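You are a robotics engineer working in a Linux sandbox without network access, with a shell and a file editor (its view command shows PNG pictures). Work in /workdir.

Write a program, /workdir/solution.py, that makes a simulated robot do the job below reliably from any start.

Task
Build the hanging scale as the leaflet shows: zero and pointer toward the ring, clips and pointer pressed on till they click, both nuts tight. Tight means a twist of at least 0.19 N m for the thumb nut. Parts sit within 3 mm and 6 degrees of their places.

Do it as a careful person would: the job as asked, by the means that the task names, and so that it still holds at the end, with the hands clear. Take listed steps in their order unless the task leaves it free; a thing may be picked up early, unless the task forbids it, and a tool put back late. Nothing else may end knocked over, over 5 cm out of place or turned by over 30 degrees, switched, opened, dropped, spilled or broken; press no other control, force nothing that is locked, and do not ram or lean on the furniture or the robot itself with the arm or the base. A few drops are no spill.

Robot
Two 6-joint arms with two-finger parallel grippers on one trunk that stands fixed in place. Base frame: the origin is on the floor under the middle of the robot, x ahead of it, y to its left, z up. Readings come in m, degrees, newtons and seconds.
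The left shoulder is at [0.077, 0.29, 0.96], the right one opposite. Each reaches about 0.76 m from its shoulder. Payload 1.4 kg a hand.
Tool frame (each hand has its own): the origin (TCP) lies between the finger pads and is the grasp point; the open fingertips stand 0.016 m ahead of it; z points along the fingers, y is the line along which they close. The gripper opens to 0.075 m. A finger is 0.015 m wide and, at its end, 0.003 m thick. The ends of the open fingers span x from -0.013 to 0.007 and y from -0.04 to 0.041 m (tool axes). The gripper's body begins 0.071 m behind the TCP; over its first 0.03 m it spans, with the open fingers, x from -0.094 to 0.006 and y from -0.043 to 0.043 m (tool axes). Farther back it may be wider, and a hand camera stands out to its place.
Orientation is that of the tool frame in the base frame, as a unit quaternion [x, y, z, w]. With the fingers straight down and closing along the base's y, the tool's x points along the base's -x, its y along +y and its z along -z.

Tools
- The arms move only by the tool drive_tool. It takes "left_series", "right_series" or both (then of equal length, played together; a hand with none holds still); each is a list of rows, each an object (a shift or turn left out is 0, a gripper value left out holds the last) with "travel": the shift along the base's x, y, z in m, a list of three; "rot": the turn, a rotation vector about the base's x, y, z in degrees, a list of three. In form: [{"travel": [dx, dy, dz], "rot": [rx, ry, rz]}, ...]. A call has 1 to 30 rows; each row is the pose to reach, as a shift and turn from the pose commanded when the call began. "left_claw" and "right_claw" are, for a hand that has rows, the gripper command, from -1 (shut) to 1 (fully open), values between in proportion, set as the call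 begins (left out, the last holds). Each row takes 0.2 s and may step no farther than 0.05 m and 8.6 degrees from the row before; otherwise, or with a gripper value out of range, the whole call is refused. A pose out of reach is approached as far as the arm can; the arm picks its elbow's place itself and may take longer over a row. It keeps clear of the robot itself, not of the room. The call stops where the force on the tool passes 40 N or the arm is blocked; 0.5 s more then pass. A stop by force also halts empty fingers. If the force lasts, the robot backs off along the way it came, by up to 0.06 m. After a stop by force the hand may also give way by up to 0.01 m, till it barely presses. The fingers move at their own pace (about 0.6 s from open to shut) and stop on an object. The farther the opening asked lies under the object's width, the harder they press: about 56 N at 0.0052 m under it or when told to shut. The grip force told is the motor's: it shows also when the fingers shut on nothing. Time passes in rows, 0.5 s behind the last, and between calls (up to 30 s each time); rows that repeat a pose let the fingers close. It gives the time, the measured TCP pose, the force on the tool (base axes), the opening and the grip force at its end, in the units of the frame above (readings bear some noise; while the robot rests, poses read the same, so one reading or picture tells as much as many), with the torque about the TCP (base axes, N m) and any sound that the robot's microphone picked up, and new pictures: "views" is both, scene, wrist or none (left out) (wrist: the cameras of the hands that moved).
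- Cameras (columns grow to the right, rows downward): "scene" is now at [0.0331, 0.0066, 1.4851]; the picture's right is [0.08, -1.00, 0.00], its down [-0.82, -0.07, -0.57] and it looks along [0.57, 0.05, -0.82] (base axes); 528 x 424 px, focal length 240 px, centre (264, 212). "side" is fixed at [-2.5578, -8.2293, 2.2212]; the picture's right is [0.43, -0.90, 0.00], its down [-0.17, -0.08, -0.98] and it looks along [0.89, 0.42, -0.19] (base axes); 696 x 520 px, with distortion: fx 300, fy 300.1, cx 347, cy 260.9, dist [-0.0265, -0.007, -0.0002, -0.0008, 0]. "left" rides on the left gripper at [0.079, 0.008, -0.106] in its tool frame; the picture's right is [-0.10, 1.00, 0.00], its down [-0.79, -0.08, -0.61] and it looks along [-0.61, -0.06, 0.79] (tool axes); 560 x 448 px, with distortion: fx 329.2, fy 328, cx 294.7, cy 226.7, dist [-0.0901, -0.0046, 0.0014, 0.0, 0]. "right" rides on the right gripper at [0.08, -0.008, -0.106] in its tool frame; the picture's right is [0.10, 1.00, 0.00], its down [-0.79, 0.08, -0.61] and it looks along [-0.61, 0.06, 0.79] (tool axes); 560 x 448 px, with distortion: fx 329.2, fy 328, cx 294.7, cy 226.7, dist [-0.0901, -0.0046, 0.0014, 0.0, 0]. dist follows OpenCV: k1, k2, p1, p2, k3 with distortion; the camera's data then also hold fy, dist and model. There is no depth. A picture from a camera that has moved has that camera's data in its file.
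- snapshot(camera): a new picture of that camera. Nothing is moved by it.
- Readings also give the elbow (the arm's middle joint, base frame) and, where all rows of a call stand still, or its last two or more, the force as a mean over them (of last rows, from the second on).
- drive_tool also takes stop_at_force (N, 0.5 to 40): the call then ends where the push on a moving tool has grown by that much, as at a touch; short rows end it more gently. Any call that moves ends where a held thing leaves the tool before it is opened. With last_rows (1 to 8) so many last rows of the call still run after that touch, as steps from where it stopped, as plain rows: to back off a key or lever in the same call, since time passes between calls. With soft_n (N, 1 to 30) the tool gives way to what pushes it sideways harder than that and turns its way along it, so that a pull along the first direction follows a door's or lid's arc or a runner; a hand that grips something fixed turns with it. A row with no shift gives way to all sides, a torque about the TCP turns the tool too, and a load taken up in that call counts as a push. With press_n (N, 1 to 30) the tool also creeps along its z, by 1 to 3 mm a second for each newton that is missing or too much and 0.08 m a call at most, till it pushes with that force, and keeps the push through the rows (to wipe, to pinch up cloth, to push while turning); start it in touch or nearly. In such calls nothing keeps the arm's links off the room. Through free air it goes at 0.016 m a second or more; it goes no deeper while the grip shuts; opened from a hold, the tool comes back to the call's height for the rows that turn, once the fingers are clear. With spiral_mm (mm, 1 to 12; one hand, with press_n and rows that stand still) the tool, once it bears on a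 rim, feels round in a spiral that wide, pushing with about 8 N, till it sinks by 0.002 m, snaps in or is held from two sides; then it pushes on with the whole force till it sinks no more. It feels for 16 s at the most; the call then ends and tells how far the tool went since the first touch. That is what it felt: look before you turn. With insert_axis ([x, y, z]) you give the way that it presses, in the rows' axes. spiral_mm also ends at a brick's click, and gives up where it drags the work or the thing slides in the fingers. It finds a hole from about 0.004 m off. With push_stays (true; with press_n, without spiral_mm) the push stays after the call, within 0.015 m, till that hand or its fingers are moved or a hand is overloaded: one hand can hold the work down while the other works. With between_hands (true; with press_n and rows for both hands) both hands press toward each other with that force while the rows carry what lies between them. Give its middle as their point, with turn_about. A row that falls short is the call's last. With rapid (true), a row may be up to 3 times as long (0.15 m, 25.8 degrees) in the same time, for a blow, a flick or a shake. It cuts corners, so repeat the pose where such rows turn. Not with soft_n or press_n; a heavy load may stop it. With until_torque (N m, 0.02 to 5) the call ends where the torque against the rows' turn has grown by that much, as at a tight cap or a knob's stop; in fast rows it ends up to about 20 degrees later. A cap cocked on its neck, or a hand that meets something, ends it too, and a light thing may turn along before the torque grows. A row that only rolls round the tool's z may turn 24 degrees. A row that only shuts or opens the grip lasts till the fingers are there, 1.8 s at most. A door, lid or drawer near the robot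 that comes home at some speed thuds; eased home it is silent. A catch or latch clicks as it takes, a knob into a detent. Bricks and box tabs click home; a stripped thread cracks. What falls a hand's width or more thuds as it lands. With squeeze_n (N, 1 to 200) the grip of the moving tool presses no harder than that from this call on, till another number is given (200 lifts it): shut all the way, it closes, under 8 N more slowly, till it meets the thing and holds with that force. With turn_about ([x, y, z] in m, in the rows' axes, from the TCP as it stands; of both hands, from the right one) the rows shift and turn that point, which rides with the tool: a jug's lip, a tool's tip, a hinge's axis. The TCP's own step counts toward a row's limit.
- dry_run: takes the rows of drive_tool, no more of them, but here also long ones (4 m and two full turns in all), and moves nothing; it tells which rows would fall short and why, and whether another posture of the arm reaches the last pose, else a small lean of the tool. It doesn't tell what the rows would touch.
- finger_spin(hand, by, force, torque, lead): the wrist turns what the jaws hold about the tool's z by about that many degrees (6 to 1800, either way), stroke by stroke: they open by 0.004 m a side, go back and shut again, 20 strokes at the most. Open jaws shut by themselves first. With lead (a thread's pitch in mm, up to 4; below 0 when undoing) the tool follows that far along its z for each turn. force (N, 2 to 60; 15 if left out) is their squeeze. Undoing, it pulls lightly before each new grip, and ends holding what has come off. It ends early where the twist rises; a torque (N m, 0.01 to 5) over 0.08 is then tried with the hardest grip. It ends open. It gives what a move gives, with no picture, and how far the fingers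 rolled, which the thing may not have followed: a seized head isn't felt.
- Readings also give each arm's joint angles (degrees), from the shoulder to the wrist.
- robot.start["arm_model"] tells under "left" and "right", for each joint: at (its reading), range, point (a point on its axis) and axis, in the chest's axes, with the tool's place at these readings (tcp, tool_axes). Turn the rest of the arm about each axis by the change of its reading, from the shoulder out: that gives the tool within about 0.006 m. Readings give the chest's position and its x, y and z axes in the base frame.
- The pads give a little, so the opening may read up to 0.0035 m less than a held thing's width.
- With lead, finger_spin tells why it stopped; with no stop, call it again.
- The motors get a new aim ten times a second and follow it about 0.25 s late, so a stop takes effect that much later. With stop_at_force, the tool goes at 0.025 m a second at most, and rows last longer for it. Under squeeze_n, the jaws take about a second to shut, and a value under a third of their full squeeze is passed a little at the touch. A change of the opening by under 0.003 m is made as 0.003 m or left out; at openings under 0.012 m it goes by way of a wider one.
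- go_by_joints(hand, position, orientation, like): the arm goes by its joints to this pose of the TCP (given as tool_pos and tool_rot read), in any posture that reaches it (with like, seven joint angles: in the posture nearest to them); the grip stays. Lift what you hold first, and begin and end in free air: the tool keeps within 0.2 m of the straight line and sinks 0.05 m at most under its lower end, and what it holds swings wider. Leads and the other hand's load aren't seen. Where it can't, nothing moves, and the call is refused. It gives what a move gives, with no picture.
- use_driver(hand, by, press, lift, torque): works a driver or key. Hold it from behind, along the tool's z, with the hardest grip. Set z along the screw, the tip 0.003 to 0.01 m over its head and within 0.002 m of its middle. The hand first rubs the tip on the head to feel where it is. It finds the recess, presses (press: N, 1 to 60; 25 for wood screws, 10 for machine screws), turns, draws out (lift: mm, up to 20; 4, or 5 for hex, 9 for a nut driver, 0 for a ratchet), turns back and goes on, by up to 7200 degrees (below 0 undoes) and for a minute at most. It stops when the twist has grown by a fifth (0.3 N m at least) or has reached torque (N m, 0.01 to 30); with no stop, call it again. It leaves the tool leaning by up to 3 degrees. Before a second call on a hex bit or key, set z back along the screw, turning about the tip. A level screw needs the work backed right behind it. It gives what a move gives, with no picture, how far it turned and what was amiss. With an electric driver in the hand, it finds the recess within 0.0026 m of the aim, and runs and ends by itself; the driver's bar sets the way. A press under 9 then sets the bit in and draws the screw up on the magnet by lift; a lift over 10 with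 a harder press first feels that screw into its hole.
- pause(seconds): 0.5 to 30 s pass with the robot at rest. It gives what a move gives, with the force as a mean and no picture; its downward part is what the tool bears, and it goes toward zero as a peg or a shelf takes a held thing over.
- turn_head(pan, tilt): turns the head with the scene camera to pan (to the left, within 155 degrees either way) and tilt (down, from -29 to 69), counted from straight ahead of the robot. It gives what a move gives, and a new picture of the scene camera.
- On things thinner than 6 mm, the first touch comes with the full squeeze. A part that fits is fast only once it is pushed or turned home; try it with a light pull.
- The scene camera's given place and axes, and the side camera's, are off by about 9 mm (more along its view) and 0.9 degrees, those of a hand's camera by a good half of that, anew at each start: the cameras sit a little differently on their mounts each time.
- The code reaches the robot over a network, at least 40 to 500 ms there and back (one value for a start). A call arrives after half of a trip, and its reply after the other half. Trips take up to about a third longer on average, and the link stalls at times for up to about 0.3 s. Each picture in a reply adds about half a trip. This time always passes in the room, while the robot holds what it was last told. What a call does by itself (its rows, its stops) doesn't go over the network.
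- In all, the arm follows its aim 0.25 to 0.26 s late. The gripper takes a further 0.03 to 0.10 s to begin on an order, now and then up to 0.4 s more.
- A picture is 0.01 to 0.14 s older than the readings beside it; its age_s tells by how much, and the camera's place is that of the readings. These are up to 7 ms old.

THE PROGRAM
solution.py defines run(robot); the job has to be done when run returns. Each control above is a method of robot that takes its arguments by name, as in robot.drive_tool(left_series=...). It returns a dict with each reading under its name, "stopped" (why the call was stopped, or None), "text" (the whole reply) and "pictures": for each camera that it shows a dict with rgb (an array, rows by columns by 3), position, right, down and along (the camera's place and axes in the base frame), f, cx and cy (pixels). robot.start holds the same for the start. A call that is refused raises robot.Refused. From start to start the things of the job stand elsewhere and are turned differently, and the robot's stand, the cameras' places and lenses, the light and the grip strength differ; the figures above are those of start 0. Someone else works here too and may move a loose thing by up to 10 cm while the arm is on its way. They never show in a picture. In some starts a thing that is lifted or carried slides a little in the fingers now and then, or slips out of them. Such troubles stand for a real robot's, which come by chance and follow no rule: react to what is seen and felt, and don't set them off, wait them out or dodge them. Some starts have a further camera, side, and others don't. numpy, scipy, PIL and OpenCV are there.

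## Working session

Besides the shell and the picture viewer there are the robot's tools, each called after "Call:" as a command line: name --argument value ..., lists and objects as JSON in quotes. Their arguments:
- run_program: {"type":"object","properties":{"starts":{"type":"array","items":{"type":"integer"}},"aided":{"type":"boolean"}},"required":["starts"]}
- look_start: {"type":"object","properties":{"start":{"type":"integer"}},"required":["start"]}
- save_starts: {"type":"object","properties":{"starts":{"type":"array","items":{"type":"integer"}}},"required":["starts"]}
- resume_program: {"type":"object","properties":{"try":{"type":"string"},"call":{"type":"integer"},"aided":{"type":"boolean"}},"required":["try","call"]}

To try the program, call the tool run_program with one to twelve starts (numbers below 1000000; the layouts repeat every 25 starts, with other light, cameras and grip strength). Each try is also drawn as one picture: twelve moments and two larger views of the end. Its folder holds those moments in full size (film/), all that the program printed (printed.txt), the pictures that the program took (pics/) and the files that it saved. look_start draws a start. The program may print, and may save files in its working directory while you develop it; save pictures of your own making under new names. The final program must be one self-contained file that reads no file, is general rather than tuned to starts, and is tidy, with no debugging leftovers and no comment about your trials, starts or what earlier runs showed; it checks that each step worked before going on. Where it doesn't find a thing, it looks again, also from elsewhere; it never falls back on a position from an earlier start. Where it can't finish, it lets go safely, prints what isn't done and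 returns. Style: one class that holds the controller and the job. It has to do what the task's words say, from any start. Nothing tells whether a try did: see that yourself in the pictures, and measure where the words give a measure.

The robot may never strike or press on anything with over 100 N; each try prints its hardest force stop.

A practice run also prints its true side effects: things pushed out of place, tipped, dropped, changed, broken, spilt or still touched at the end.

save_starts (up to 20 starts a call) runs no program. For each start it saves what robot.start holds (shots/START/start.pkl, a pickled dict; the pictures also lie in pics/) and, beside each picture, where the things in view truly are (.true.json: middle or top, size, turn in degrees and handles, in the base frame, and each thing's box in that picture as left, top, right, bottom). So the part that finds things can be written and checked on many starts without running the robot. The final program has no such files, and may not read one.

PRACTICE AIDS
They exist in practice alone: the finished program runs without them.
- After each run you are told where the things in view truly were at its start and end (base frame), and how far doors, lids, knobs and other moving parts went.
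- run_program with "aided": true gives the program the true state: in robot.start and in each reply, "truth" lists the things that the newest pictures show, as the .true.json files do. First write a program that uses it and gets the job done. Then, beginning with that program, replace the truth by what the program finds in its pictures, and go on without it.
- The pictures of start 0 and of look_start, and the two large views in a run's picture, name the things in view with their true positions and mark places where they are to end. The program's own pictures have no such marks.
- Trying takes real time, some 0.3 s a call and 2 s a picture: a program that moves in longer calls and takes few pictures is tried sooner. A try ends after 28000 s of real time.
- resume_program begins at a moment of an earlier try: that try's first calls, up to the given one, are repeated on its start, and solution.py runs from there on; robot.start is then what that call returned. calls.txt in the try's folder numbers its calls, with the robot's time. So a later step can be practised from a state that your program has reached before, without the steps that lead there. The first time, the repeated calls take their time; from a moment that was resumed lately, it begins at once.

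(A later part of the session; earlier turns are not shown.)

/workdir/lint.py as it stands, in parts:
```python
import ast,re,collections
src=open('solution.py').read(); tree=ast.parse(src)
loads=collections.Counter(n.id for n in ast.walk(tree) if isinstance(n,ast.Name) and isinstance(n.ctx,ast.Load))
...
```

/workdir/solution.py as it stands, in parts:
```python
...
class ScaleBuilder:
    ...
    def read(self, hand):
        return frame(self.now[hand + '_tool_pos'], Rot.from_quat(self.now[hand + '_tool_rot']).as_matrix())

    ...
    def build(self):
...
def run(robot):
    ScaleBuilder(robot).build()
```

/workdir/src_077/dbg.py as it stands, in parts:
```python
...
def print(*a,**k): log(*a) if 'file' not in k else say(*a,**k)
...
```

View /workdir/v/m.png

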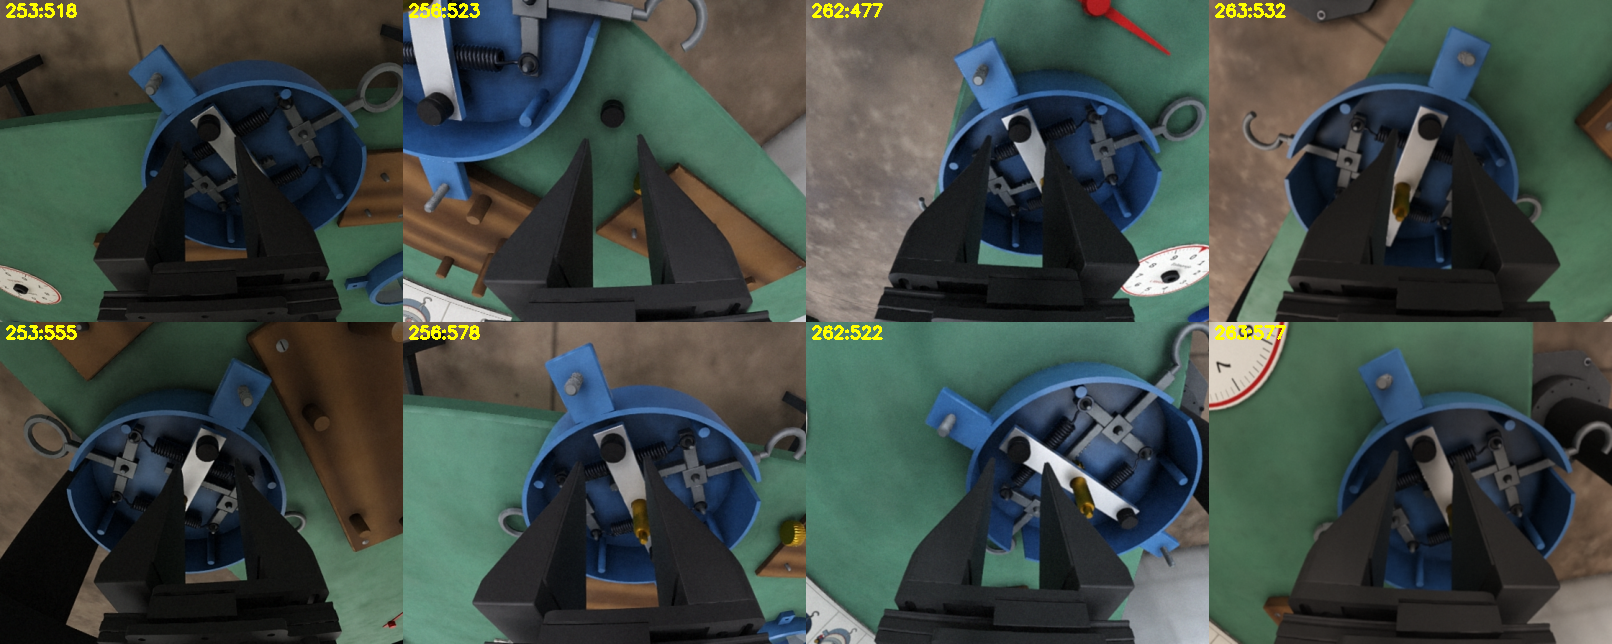

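```bash
cd /workdir && cat > sheet.py <<'EOF'
import sys,glob,cv2,numpy as np
for s in sys.argv[1:]:
    fs=sorted((f for f in glob.glob(f'/workdir/runs/078_start{s}/pics/*.png') if 'left' in f or 'right' in f),key=lambda f:int(f.split('/')[-1].split('_')[0]))
    fs=[f for f in fs if int(f.split('/')[-1].split('_')[0])>65]
    ims=[cv2.resize(cv2.imread(f)[40:360,95:495],(160,128),interpolation=cv2.INTER_AREA) for f in fs]
    d=np.array([99]+[np.abs(cv2.GaussianBlur(a,(0,0),2).astype(int)-cv2.GaussianBlur(b,(0,0),2)).mean() for a,b in zip(ims[1:],ims)])
    keep=sorted(np.argsort(-d)[:110]); t=[]
    for k in keep:
        im=ims[k].copy(); cv2.putText(im,fs[k].split('/')[-1].split('.')[0][:-3],(2,122),0,0.45,(0,255,255),1); t.append(im)
    cv2.imwrite(f'/workdir/v/s{s}.png',np.vstack([np.hstack(t[k:k+11]) for k in range(0,110,11)]))
EOF
python sheet.py 257 259 262
```

```text
(no output)
```

View /workdir/v/s259.png

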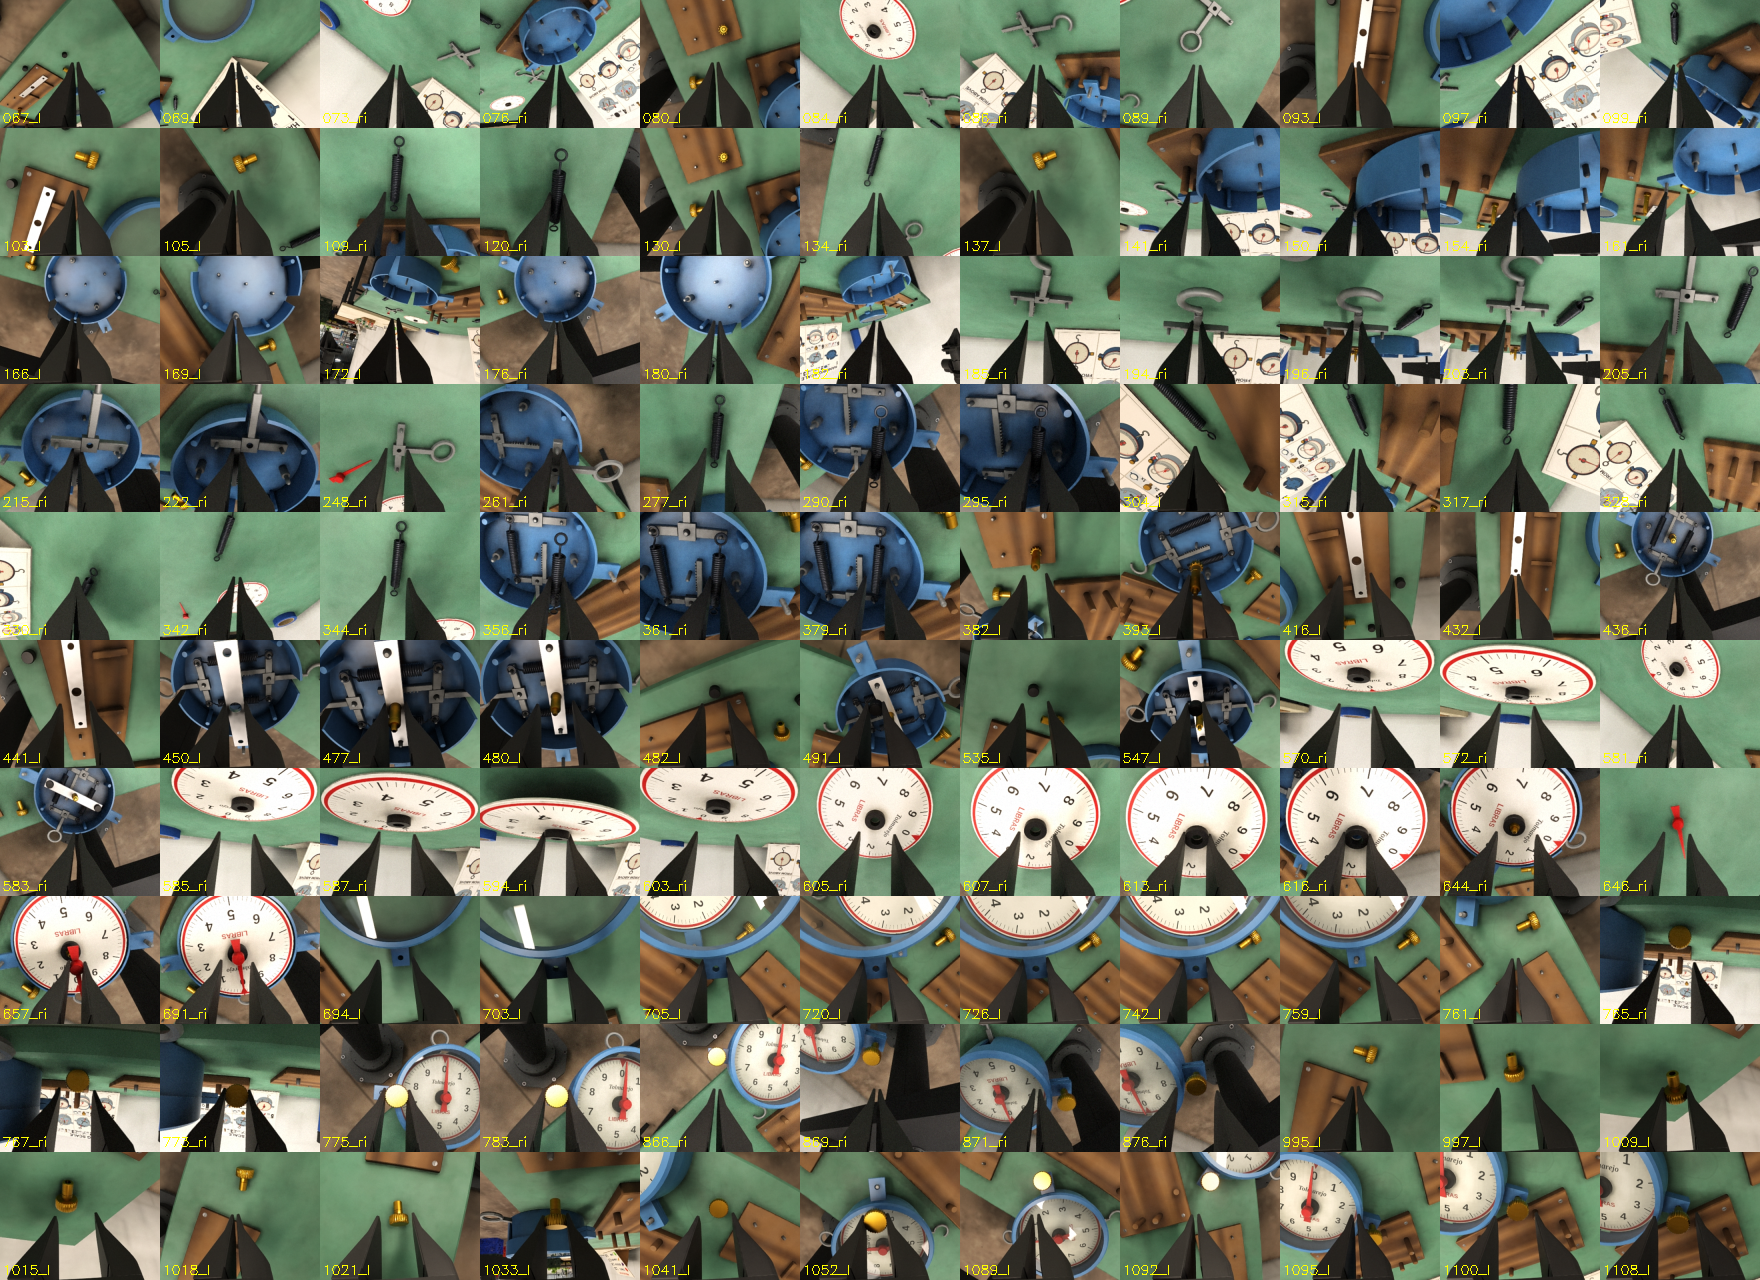

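View /workdir/v/s257.png

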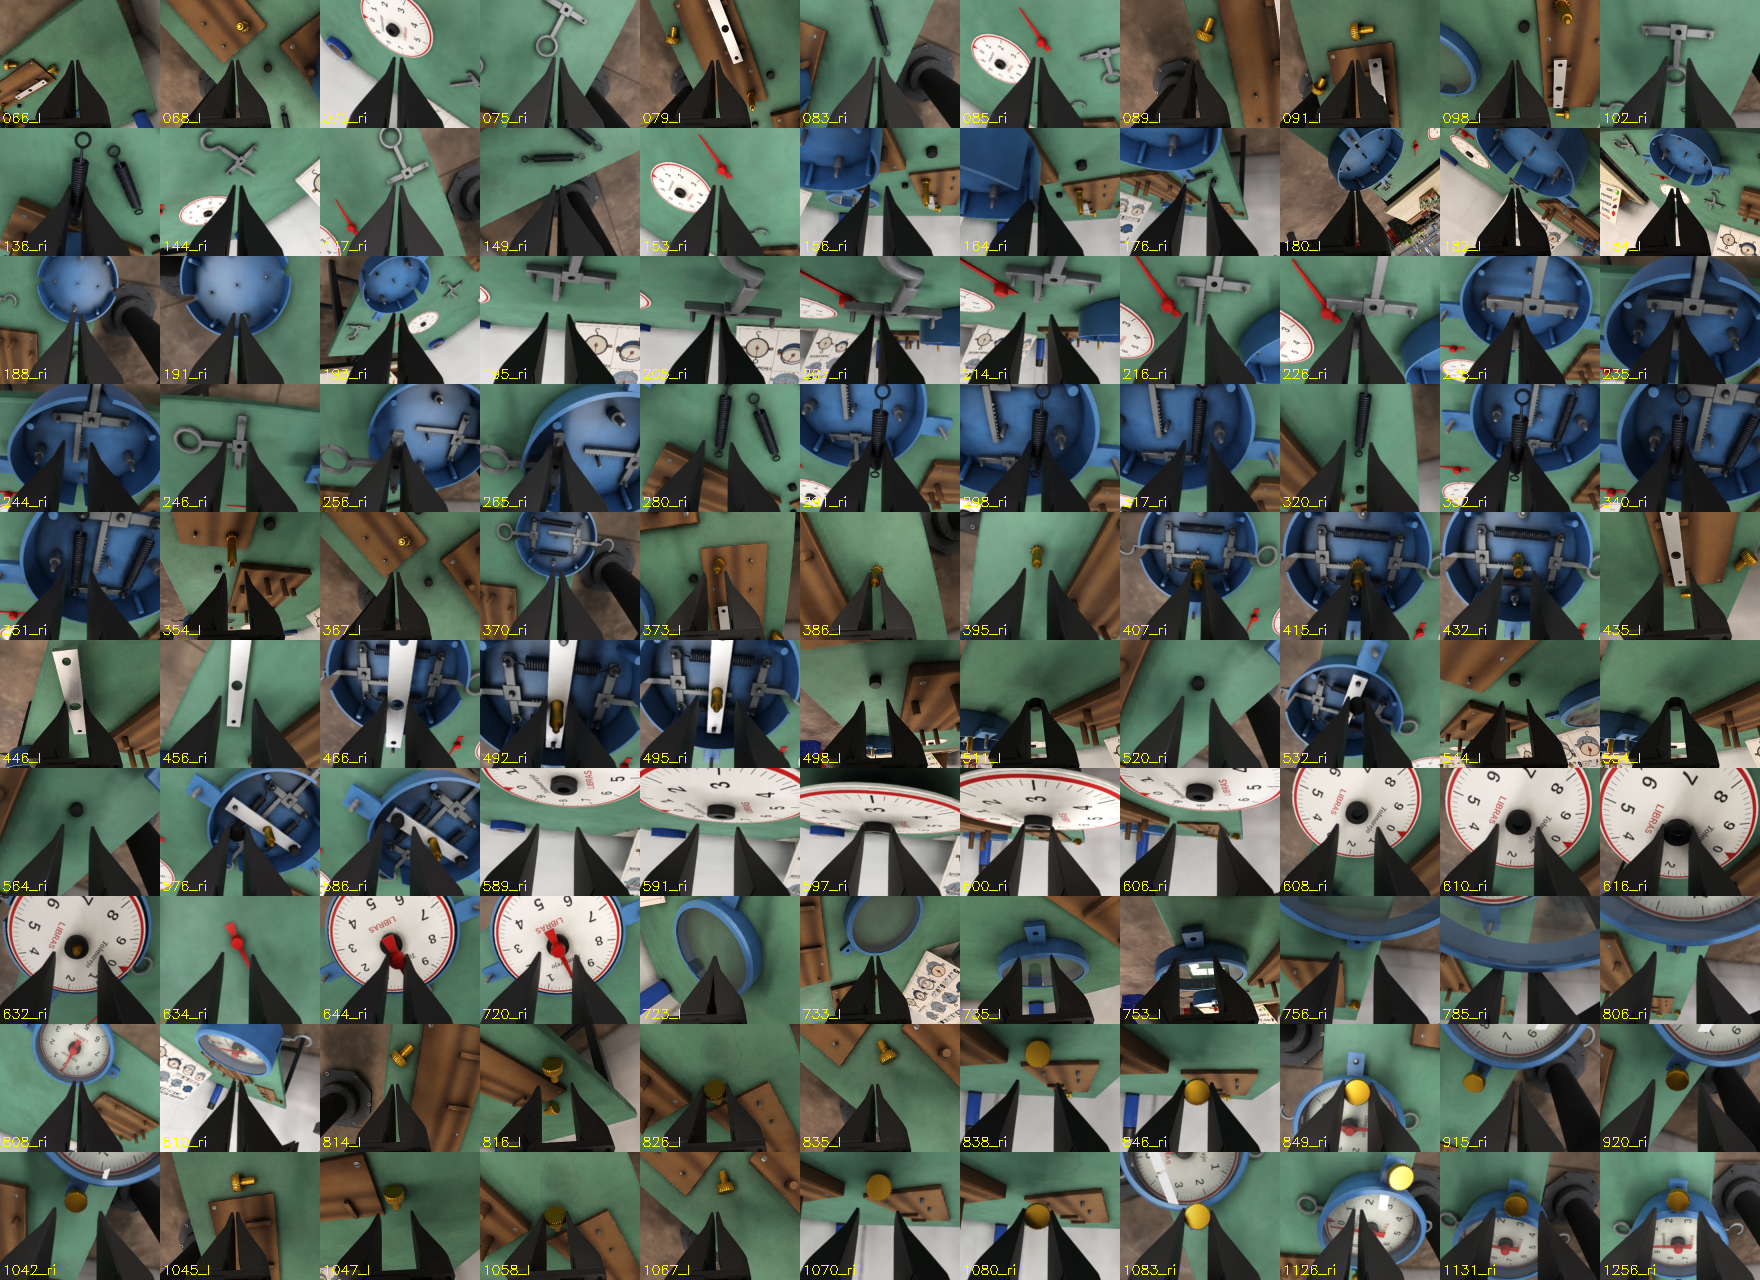

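View /workdir/v/s262.png

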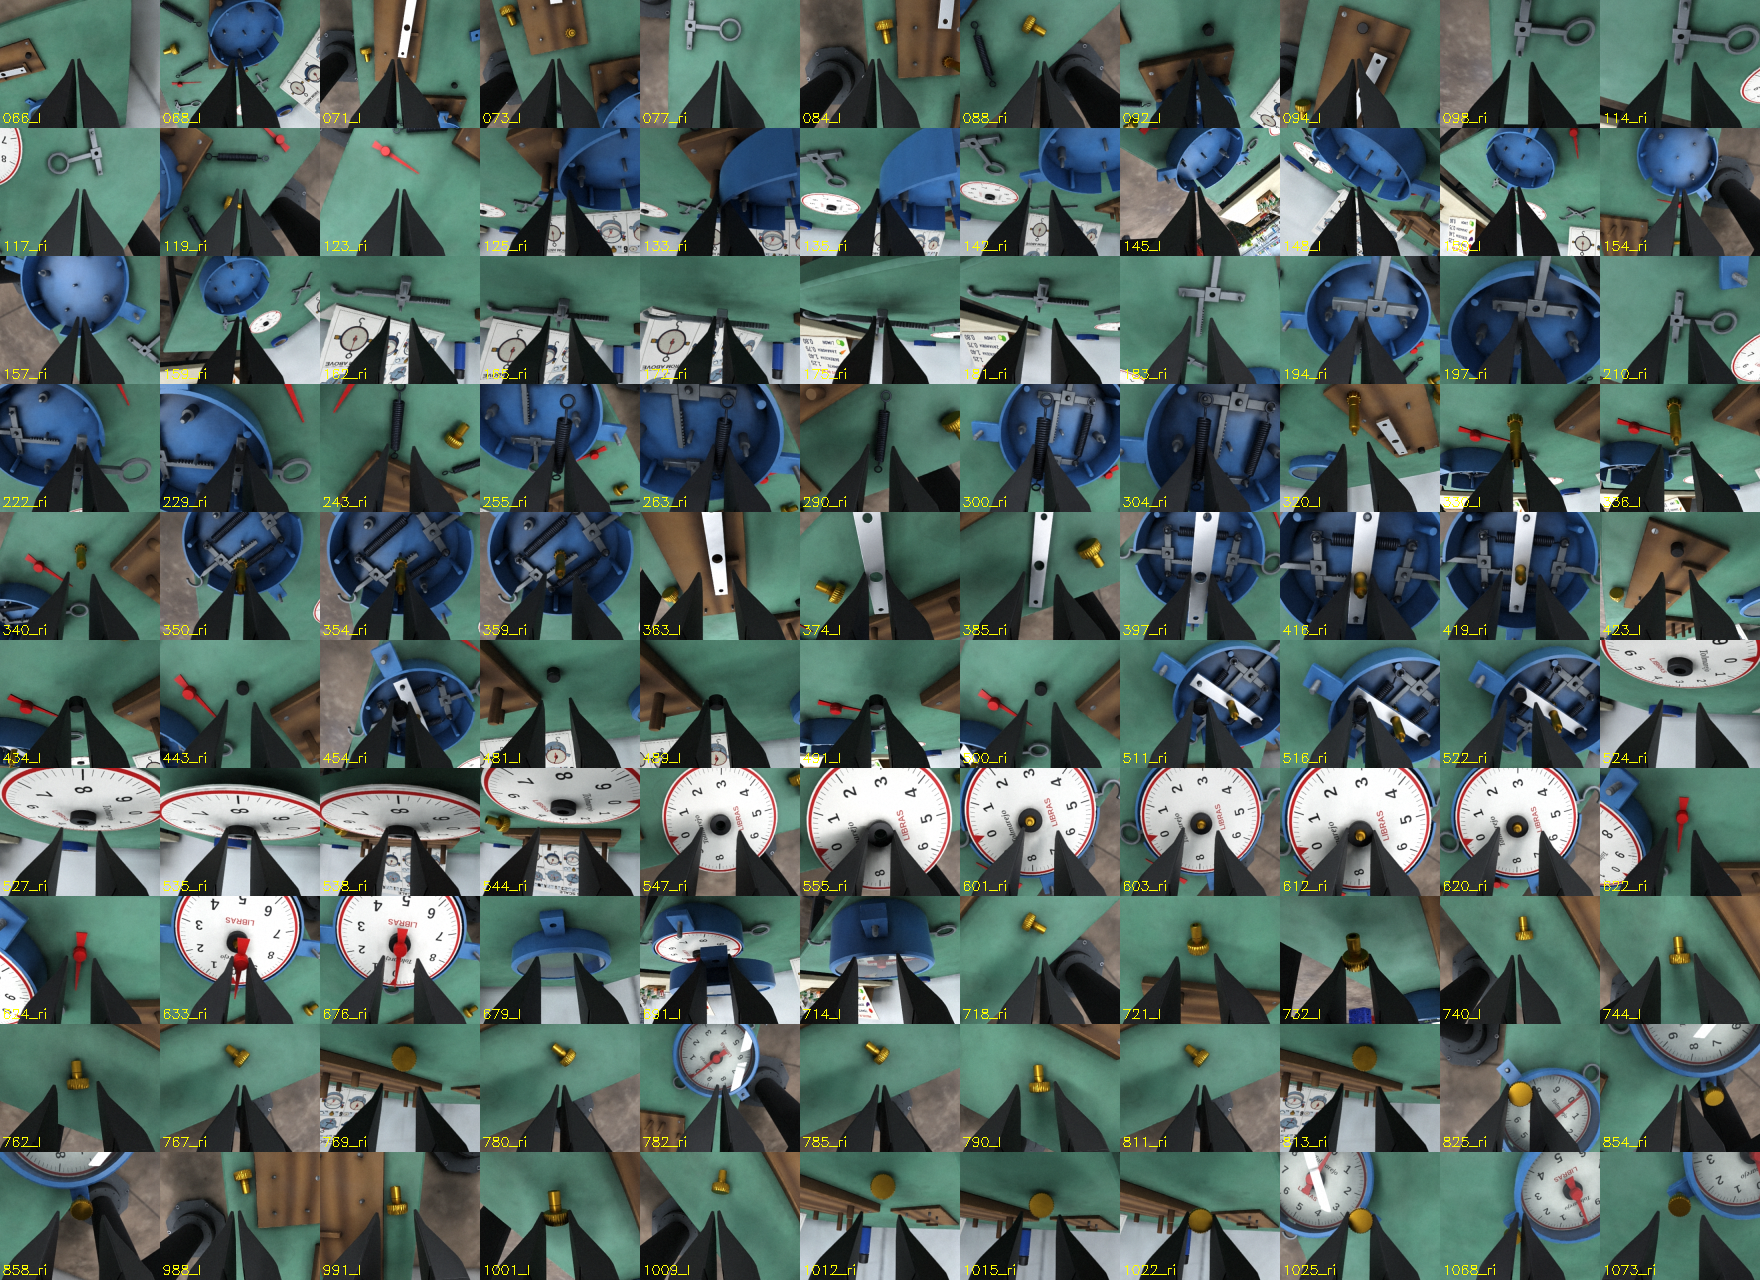

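```bash
cd /workdir && sed -n '354,368p' runs/078_start257/calls.txt | tr '\n' ';'; echo; sed -n '416,433p' runs/078_start259/calls.txt | tr '\n' ';'; echo; sed -n '570,582p' runs/078_start259/calls.txt | tr '\n' ';'; echo; sed -n '769,781p' runs/078_start262/calls.txt | tr '\n' ';'; echo; grep -n "STOP 177" -B6 -A14 runs/077_start248/log.txt | cut -c1-150; sed -n '/def persist/,$p' src/p8.py; cat src/end.py; sed -n '/def let_go/,/^$/p' src/p7.py
```

```text
354 657.8 s drive_tool;355 658.7 s drive_tool;356 659.0 s snapshot;357 660.1 s drive_tool;358 661.9 s drive_tool;359 663.3 s drive_tool;360 664.4 s drive_tool;361 665.4 s drive_tool;362 665.6 s snapshot;363 669.6 s drive_tool;364 669.9 s snapshot;365 671.6 s drive_tool;366 672.6 s drive_tool;367 672.8 s snapshot;368 674.5 s drive_tool;
416 907.8 s drive_tool;417 908.2 s snapshot;418 910.5 s drive_tool;419 911.6 s drive_tool;420 912.8 s drive_tool;421 913.2 s snapshot;422 915.5 s drive_tool;423 916.6 s drive_tool;424 917.8 s drive_tool;425 924.7 s drive_tool;426 925.1 s snapshot;427 928.0 s drive_tool;428 930.2 s drive_tool;429 930.6 s snapshot;430 937.9 s drive_tool;431 938.3 s snapshot;432 939.9 s drive_tool;433 940.3 s snapshot;
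570 1176.9 s drive_tool;571 1178.2 s drive_tool;572 1179.3 s drive_tool;573 1179.8 s snapshot;574 1181.3 s drive_tool;575 1182.4 s drive_tool;576 1183.6 s drive_tool;577 1184.0 s snapshot;578 1185.8 s drive_tool;579 1186.9 s drive_tool;580 1187.3 s snapshot;581 1189.0 s drive_tool;582 1190.1 s drive_tool;
769 1356.2 s drive_tool;770 1356.5 s snapshot;771 1357.8 s drive_tool;772 1358.1 s snapshot;773 1362.6 s drive_tool;774 1362.9 s snapshot;775 1364.2 s drive_tool;776 1365.2 s drive_tool;777 1367.6 s drive_tool;778 1367.9 s snapshot;779 1369.2 s drive_tool;780 1369.5 s snapshot;781 1370.9 s drive_tool;
174-<route 5.3 right 60 tilt 2 from [ 430.8 -167.1  740.1] h-163.2 t2.2 to None cpu 0.0
175-> take hanger [call 167]
176-  see #169 r hanger 0.8 338 [ 0.2 -0.8 -2.6  1.7  0.9 -0.2]
177-  see #172 r hanger 0.76 348 [-0.3  0.8  0.6  0.5 -0.2  0.1]
178-  lower left 0.0 Fz 2.5
179-  grip w 9.3
180:  STOP 177 drive_tool stopped in row 2 (right hand): the held thing left the tool; the commanded pose is now the measured one
181-  note 177 stopped in row 2 (right hand): the held thing left the tool; the commanded pose is now the measured one
182-Trying again: the hand met something, or lost its load.
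183-> empty_hands [call 177]
184-  call 178 drive_tool {'stop_at_force': 25} r [ 411.4 -172.4  811.9] F [ 2.9  0.9 -1.9] w 0.0 38.3 
185-  grip w 18.0
186-> seek hanger [call 180]
187-add hanger [ 440.1 -203.3  747.3] h-162.2 t2.1 #182
188-> seek_case [call 182]
189-  see #186 l case 0.76 843 [ 2.5 -2.7  0.1  0.2  0.5 -0.2]
190-  see #186 l case 0.42 516 [ 2.7 -2.7 -0.2  0.   0.2  4.9]
191-  see #186 l case 0.5 592 [ 2.7 -2.7 -0.3  0.   0.3 -2.2]
192-  see #186 l case 0.76 844 [ 2.5 -2.7  0.1  0.1  0.5 -0.2]
193-  see #186 l case 0.42 519 [ 2.7 -2.7 -0.3  0.1  0.2  4.8]
194-  see #186 l case 0.48 554 [ 2.7 -2.7 -0.3  0.   0.2 -3.4]
    def persist(self, step, *arguments):
        """Does a step; after a mishap, gets things back in order and tries again."""
        for attempt in range(6):
            try:
                if attempt:
                    self.empty_hands()
                    self.seek_case()
                return step(*arguments)
            except Mishap as mishap:
                print(f'Trying again: {mishap}.')
        raise RuntimeError('a step failed again and again')

    def build(self):
        left = list(ORDER)
        try:
            self.survey()
            self.persist(self.move_case, ORDER)
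            while left:
                self.persist(self.do_step, *left[0])
                left.pop(0)
            print('The scale is built.')
        except (RuntimeError, Mishap, self.robot.Refused) as trouble:
            print(f'Stopped, as {trouble}. Not fitted:', ', '.join(kind for kind, _ in left))
        for step in (self.empty_hands, lambda: self.park('left'), lambda: self.park('right')):
            try:
                step()
            except (RuntimeError, Mishap, self.robot.Refused) as trouble:
                print(f'While clearing the hands, {trouble}.')


def run(robot):
    ScaleBuilder(robot).build()
    def let_go(self, thing):
        """Opens the fingers as far as there is room, and draws them off upward."""
        hand, tool, rise = thing['hand'], self.tool(thing['hand']), 0.06 if thing['kind'] == 'case' else 0.032
        thing.update(T=self.pose(thing), hand=None)
        H, widths = cv2.dilate(self.terrain(), disc(1)), self.opening(hand) + np.array([18, 14, 11, 8]) * MM
        width = next((w for w in widths if clearance(H, raised(tool, 3 * MM)[None], gripper_points(w))[0] > 0), widths[-1])
        self.grip(hand, max(width, 13 * MM))
        self.drive(hand, self.within_reach(hand, self.straight(self.tool(hand), raised(self.tool(hand), rise), 0.006)))
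```

```bash
cd /workdir && cat > al.py <<'EOF'
import sys,glob
d='/workdir/runs/'+sys.argv[1]; a,b=map(int,sys.argv[2:4])
pics=sorted((int(f.split('/')[-1].split('_')[0]),f.split('_')[-1][:1]) for f in glob.glob(d+'/pics/*.png')); pics=[p for p in pics if p[0]>0]
calls=[l.split() for l in open(d+'/calls.txt')]; snaps=[c for c in calls if c[3] in('snapshot','turn_head')]
print(len(pics),len(snaps)); m={c[0]:p for c,p in zip(snaps,pics)}
ks=[int(k) for k,p in m.items() if a<=p[0]<=b]
print('; '.join(f"{c[0]} {float(c[1])-float(calls[int(c[0])-2][1]):.1f}"+(f" PIC{m[c[0]]}" if c[0] in m else '') for c in calls[ks[0]-1:ks[-1]]))
EOF
python al.py 077_start248 169 186; python al.py 078_start257 354 370; python al.py 078_start259 416 436;  python al.py 078_start259 570 583; python al.py 078_start262 769 782
```

```text
302 302
140 0.4 PIC(172, 'r'); 141 7.3; 142 0.4 PIC(174, 'r'); 143 1.3; 144 0.4 PIC(176, 'r'); 145 1.3; 146 1.1; 147 2.0; 148 1.5; 149 1.3; 150 0.4 PIC(183, 'r'); 151 5.8; 152 0.3 PIC(185, 'r')
334 334
314 0.2 PIC(354, 'l'); 315 1.4; 316 1.0; 317 0.2 PIC(357, 'l'); 318 1.9; 319 1.4; 320 1.2; 321 1.1; 322 2.3; 323 1.2; 324 1.9; 325 3.7; 326 0.3 PIC(367, 'l'); 327 6.7; 328 5.4; 329 0.3 PIC(370, 'r')
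319 319
368 0.4 PIC(416, 'l'); 369 1.6; 370 1.2; 371 0.4 PIC(419, 'l'); 372 2.2; 373 1.5; 374 1.4; 375 1.1; 376 0.5 PIC(425, 'l'); 377 2.3; 378 1.3; 379 2.6; 380 1.5; 381 2.2; 382 7.0; 383 0.5 PIC(432, 'l'); 384 5.7; 385 7.2; 386 1.4; 387 0.4 PIC(436, 'r')
319 319
516 0.5 PIC(570, 'r'); 517 1.5; 518 0.4 PIC(572, 'r'); 519 1.5; 520 2.1; 521 1.6; 522 1.7; 523 2.5; 524 1.5; 525 2.2; 526 4.0; 527 0.4 PIC(581, 'r'); 528 5.4; 529 0.5 PIC(583, 'r')
322 322
714 0.3 PIC(769, 'r'); 715 1.2; 716 0.3 PIC(771, 'r'); 717 1.2; 718 1.8; 719 1.4; 720 1.9; 721 2.4; 722 1.4; 723 2.0; 724 6.0; 725 0.2 PIC(780, 'r'); 726 3.6; 727 0.3 PIC(782, 'r')
```

```bash
cd /workdir && python - <<'EOF'
s=open('final_078.py').read()
a="def run(robot):\n    ScaleBuilder(robot).build()"
assert a in s
open('solution.py','w').write(s.replace(a,"def run(robot):\n    if robot.start['clock'] > 5:\n        return print({k: robot.start[k] for k in ('stopped', 'left_grip_width', 'right_grip_width', 'left_tool_pos', 'right_tool_pos')})\n    ScaleBuilder(robot).build()"))
EOF
```

```text
(no output)
```

Call:
resume_program --try "runs/078_start257" --call 321

```text
start 257: the program ran to its end; ended at 591 s after 0 calls; force stops 0; side effects: none; picture: runs/079_start257/film.png
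truly, at the start (base frame, m): ring hanger middle [0.508, -0.322, 0.748], turned -4.0 degrees; hook bar middle [0.677, -0.221, 0.748], turned -97.0 degrees; coil spring middle [0.462, -0.171, 0.746], turned 39.0 degrees; coil spring middle [0.451, -0.03, 0.746], turned 155.0 degrees; brass pinion middle [0.52, 0.195, 0.778], turned -90.0 degrees; bearing bridge middle [0.52, 0.342, 0.76], turned -90.0 degrees; scale dial middle [0.726, -0.42, 0.745], turned -158.0 degrees; glazed cover middle [0.753, 0.272, 0.755], turned -106.0 degrees; scale pointer middle [0.593, -0.447, 0.746], turned 178.0 degrees; push clip middle [0.503, 0.107, 0.746], turned 79.0 degrees; thumb nut middle [0.416, 0.373, 0.753], turned 52.0 degrees; push clip middle [0.571, 0.222, 0.746], turned 143.0 degrees; thumb nut middle [0.507, 0.453, 0.753], turned -1.0 degrees; scale case middle [0.625, 0.0, 0.791], turned -90.0 degrees
truly, at the end (base frame, m): ring hanger middle [0.543, -0.277, 0.752], turned -90.0 degrees; hook bar middle [0.389, -0.276, 0.752], turned -90.0 degrees; coil spring middle [0.452, -0.242, 0.753], turned 90.0 degrees; coil spring middle [0.453, -0.31, 0.753], turned 90.0 degrees; brass pinion middle [0.52, 0.195, 0.778], turned -79.0 degrees; bearing bridge middle [0.52, 0.342, 0.76], turned -90.0 degrees; scale dial middle [0.726, -0.42, 0.745], turned -158.0 degrees; glazed cover middle [0.753, 0.272, 0.755], turned -106.0 degrees; scale pointer middle [0.593, -0.447, 0.746], turned 178.0 degrees; push clip middle [0.503, 0.107, 0.746], turned 79.0 degrees; thumb nut middle [0.416, 0.373, 0.753], turned 52.0 degrees; thumb nut middle [0.507, 0.453, 0.753], turned -1.0 degrees; scale case middle [0.45, -0.277, 0.773], turned -90.0 degrees
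{'stopped': 'stopped in row 1 (left hand): the held thing left the tool; the commanded pose is now the measured one', 'left_grip_width': 0.0, 'right_grip_width': 0.0227, 'left_tool_pos': [0.5216, 0.1957, 0.8265], 'right_tool_pos': [0.2328, -0.4266, 0.9641]}
```

Call:
resume_program --try "runs/078_start259" --call 378

```text
start 259: the program ran to its end; ended at 828 s after 0 calls; force stops 0; side effects: none; picture: runs/080_start259/film.png
truly, at the start (base frame, m): ring hanger middle [0.528, -0.372, 0.748], turned -17.0 degrees; hook bar middle [0.676, -0.2, 0.748], turned -92.0 degrees; coil spring middle [0.716, -0.007, 0.746], turned -160.0 degrees; coil spring middle [0.418, -0.062, 0.746], turned 85.0 degrees; brass pinion middle [0.47, 0.195, 0.778], turned -90.0 degrees; bearing bridge middle [0.436, 0.342, 0.751], turned -93.0 degrees; scale dial middle [0.707, -0.436, 0.745], turned -95.0 degrees; glazed cover middle [0.637, 0.371, 0.755], turned 72.0 degrees; scale pointer middle [0.541, -0.503, 0.746], turned 17.0 degrees; push clip middle [0.374, 0.394, 0.746], turned -132.0 degrees; thumb nut middle [0.478, 0.473, 0.753], turned -178.0 degrees; push clip middle [0.432, 0.509, 0.746], turned 166.0 degrees; thumb nut middle [0.394, 0.115, 0.753], turned -10.0 degrees; scale case middle [0.575, 0.0, 0.791], turned -90.0 degrees
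truly, at the end (base frame, m): ring hanger middle [0.314, 0.052, 0.752], turned 45.0 degrees; hook bar middle [0.423, -0.056, 0.752], turned 46.0 degrees; coil spring middle [0.403, 0.013, 0.753], turned -135.0 degrees; coil spring middle [0.354, -0.036, 0.753], turned -135.0 degrees; brass pinion middle [0.379, -0.014, 0.774], turned 29.0 degrees; bearing bridge middle [0.425, 0.341, 0.751], turned -93.0 degrees; scale dial middle [0.707, -0.436, 0.745], turned -95.0 degrees; glazed cover middle [0.637, 0.371, 0.755], turned 72.0 degrees; scale pointer middle [0.541, -0.503, 0.746], turned 17.0 degrees; push clip middle [0.374, 0.394, 0.746], turned -132.0 degrees; thumb nut middle [0.478, 0.473, 0.753], turned -178.0 degrees; push clip middle [0.432, 0.509, 0.746], turned 166.0 degrees; thumb nut middle [0.394, 0.115, 0.753], turned -10.0 degrees; scale case middle [0.379, -0.014, 0.773], turned 45.0 degrees
{'stopped': None, 'left_grip_width': 0.0, 'right_grip_width': 0.023, 'left_tool_pos': [0.4383, 0.3436, 0.8827], 'right_tool_pos': [0.236, -0.4329, 0.9611]}
```

Call:
resume_program --try "runs/078_start259" --call 522

```text
start 259: the program ran to its end; ended at 1089 s after 0 calls; force stops 0; side effects: scale dial is still touched; picture: runs/081_start259/film.png
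truly, at the start (base frame, m): ring hanger middle [0.528, -0.372, 0.748], turned -17.0 degrees; hook bar middle [0.676, -0.2, 0.748], turned -92.0 degrees; coil spring middle [0.716, -0.007, 0.746], turned -160.0 degrees; coil spring middle [0.418, -0.062, 0.746], turned 85.0 degrees; brass pinion middle [0.47, 0.195, 0.778], turned -90.0 degrees; bearing bridge middle [0.436, 0.342, 0.751], turned -93.0 degrees; scale dial middle [0.707, -0.436, 0.745], turned -95.0 degrees; glazed cover middle [0.637, 0.371, 0.755], turned 72.0 degrees; scale pointer middle [0.541, -0.503, 0.746], turned 17.0 degrees; push clip middle [0.374, 0.394, 0.746], turned -132.0 degrees; thumb nut middle [0.478, 0.473, 0.753], turned -178.0 degrees; push clip middle [0.432, 0.509, 0.746], turned 166.0 degrees; thumb nut middle [0.394, 0.115, 0.753], turned -10.0 degrees; scale case middle [0.575, 0.0, 0.791], turned -90.0 degrees
truly, at the end (base frame, m): ring hanger middle [0.314, 0.052, 0.752], turned 45.0 degrees; hook bar middle [0.423, -0.056, 0.752], turned 46.0 degrees; coil spring middle [0.403, 0.013, 0.753], turned -135.0 degrees; coil spring middle [0.354, -0.036, 0.753], turned -135.0 degrees; bearing bridge middle [0.379, -0.013, 0.765], turned -135.0 degrees; scale dial middle [0.703, -0.435, 0.763], turned -95.0 degrees; glazed cover middle [0.637, 0.371, 0.755], turned 72.0 degrees; push clip middle [0.339, -0.055, 0.774], turned -88.0 degrees; thumb nut middle [0.478, 0.473, 0.753], turned -178.0 degrees; thumb nut middle [0.394, 0.115, 0.753], turned -10.0 degrees; masking tape middle [0.99, -0.58, 0.752], turned -90.0 degrees
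{'stopped': None, 'left_grip_width': 0.0331, 'right_grip_width': 0.0254, 'left_tool_pos': [0.2396, 0.427, 0.9607], 'right_tool_pos': [0.7014, -0.435, 0.7862]}
```

Call:
resume_program --try "runs/078_start262" --call 720

```text
start 262: the program ran to its end; ended at 1255 s after 0 calls; force stops 0; side effects: none; picture: runs/082_start262/film.png
truly, at the start (base frame, m): ring hanger middle [0.419, -0.278, 0.748], turned -88.0 degrees; hook bar middle [0.71, -0.206, 0.748], turned 38.0 degrees; coil spring middle [0.446, -0.08, 0.746], turned 123.0 degrees; coil spring middle [0.431, 0.084, 0.746], turned -123.0 degrees; bearing bridge middle [0.462, 0.364, 0.76], turned -95.0 degrees; scale dial middle [0.71, -0.402, 0.745], turned 1.0 degrees; glazed cover middle [0.725, 0.401, 0.755], turned -157.0 degrees; scale pointer middle [0.427, -0.148, 0.746], turned -95.0 degrees; push clip middle [0.431, 0.459, 0.754], turned -130.0 degrees; thumb nut middle [0.403, -0.007, 0.753], turned -163.0 degrees; push clip middle [0.609, 0.218, 0.746], turned 130.0 degrees; thumb nut middle [0.372, 0.296, 0.753], turned -82.0 degrees; scale case middle [0.575, 0.05, 0.791], turned -90.0 degrees
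truly, at the end (base frame, m): ring hanger middle [0.494, -0.208, 0.752], turned -44.0 degrees; coil spring middle [0.406, -0.25, 0.753], turned 136.0 degrees; coil spring middle [0.456, -0.297, 0.753], turned 136.0 degrees; bearing bridge middle [0.429, -0.275, 0.765], turned 136.0 degrees; scale dial middle [0.43, -0.275, 0.787], turned -44.0 degrees; glazed cover middle [0.43, -0.275, 0.801], turned 136.0 degrees; scale pointer middle [0.445, -0.259, 0.803], turned -43.0 degrees; push clip middle [0.388, -0.234, 0.774], turned -145.0 degrees; thumb nut middle [0.426, 0.002, 0.753], turned -59.0 degrees; push clip middle [0.471, -0.315, 0.774], turned -137.0 degrees; thumb nut middle [0.372, 0.296, 0.753], turned -82.0 degrees; scale case middle [0.429, -0.274, 0.773], turned -44.0 degrees
{'stopped': 'stopped in row 2 (right hand): the held thing left the tool; the commanded pose is now the measured one', 'left_grip_width': 0.0421, 'right_grip_width': 0.0, 'left_tool_pos': [0.2223, 0.425, 0.9654], 'right_tool_pos': [0.4072, 0.0066, 0.7931]}
```

```bash
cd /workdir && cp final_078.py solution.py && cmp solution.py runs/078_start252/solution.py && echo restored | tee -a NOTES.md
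```

```text
restored
```

```bash
cd /workdir && cp runs/081_start259/solution.py solution.py && tail -4 solution.py | cut -c1-80
```

```text
def run(robot):
    if robot.start['clock'] > 5:
        return print({k: robot.start[k] for k in ('stopped', 'left_grip_width', 
    ScaleBuilder(robot).build()
```

Call:
resume_program --try "runs/078_start259" --call 523

```text
start 259: the program ran to its end; ended at 1092 s after 0 calls; force stops 0; side effects: scale dial is still touched; picture: runs/083_start259/film.png
truly, at the start (base frame, m): ring hanger middle [0.528, -0.372, 0.748], turned -17.0 degrees; hook bar middle [0.676, -0.2, 0.748], turned -92.0 degrees; coil spring middle [0.716, -0.007, 0.746], turned -160.0 degrees; coil spring middle [0.418, -0.062, 0.746], turned 85.0 degrees; brass pinion middle [0.47, 0.195, 0.778], turned -90.0 degrees; bearing bridge middle [0.436, 0.342, 0.751], turned -93.0 degrees; scale dial middle [0.707, -0.436, 0.745], turned -95.0 degrees; glazed cover middle [0.637, 0.371, 0.755], turned 72.0 degrees; scale pointer middle [0.541, -0.503, 0.746], turned 17.0 degrees; push clip middle [0.374, 0.394, 0.746], turned -132.0 degrees; thumb nut middle [0.478, 0.473, 0.753], turned -178.0 degrees; push clip middle [0.432, 0.509, 0.746], turned 166.0 degrees; thumb nut middle [0.394, 0.115, 0.753], turned -10.0 degrees; scale case middle [0.575, 0.0, 0.791], turned -90.0 degrees
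truly, at the end (base frame, m): ring hanger middle [0.314, 0.052, 0.752], turned 45.0 degrees; hook bar middle [0.423, -0.056, 0.752], turned 46.0 degrees; coil spring middle [0.403, 0.013, 0.753], turned -135.0 degrees; coil spring middle [0.354, -0.036, 0.753], turned -135.0 degrees; bearing bridge middle [0.379, -0.013, 0.765], turned -135.0 degrees; scale dial middle [0.703, -0.435, 0.792], turned -95.0 degrees; glazed cover middle [0.637, 0.371, 0.755], turned 72.0 degrees; thumb nut middle [0.478, 0.473, 0.753], turned -178.0 degrees; thumb nut middle [0.394, 0.115, 0.753], turned -10.0 degrees; masking tape middle [0.99, -0.58, 0.752], turned -90.0 degrees
{'stopped': None, 'left_grip_width': 0.0331, 'right_grip_width': 0.0254, 'left_tool_pos': [0.2396, 0.427, 0.9607], 'right_tool_pos': [0.7008, -0.4347, 0.8158]}
```

```bash
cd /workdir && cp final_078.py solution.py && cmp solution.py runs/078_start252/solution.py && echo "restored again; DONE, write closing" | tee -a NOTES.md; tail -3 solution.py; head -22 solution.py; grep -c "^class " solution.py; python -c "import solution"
```

```text
restored again; DONE, write closing

def run(robot):
    ScaleBuilder(robot).build()
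"""Builds the hanging scale: finds the parts with the hand cameras, then fits them in the leaflet's order."""
import re
from itertools import product

import cv2
import numpy as np
from scipy.linalg import block_diag
from scipy.optimize import least_squares, linprog
from scipy.spatial import ConvexHull
from scipy.spatial.transform import Rotation as Rot

MM, DEG = 1e-3, np.pi / 180
HANDS = ('left', 'right')


# ---------------------------------------------------------------- poses

def frame(pos=(0, 0, 0), rot=np.eye(3)):
    pos, rot = np.asarray(pos, float), np.asarray(rot, float)
    T = np.zeros(np.broadcast_shapes(pos.shape[:-1], rot.shape[:-2]) + (4, 4))
    T[..., :3, :3], T[..., :3, 3], T[..., 3, 3] = rot, pos, 1
    return T
2
```

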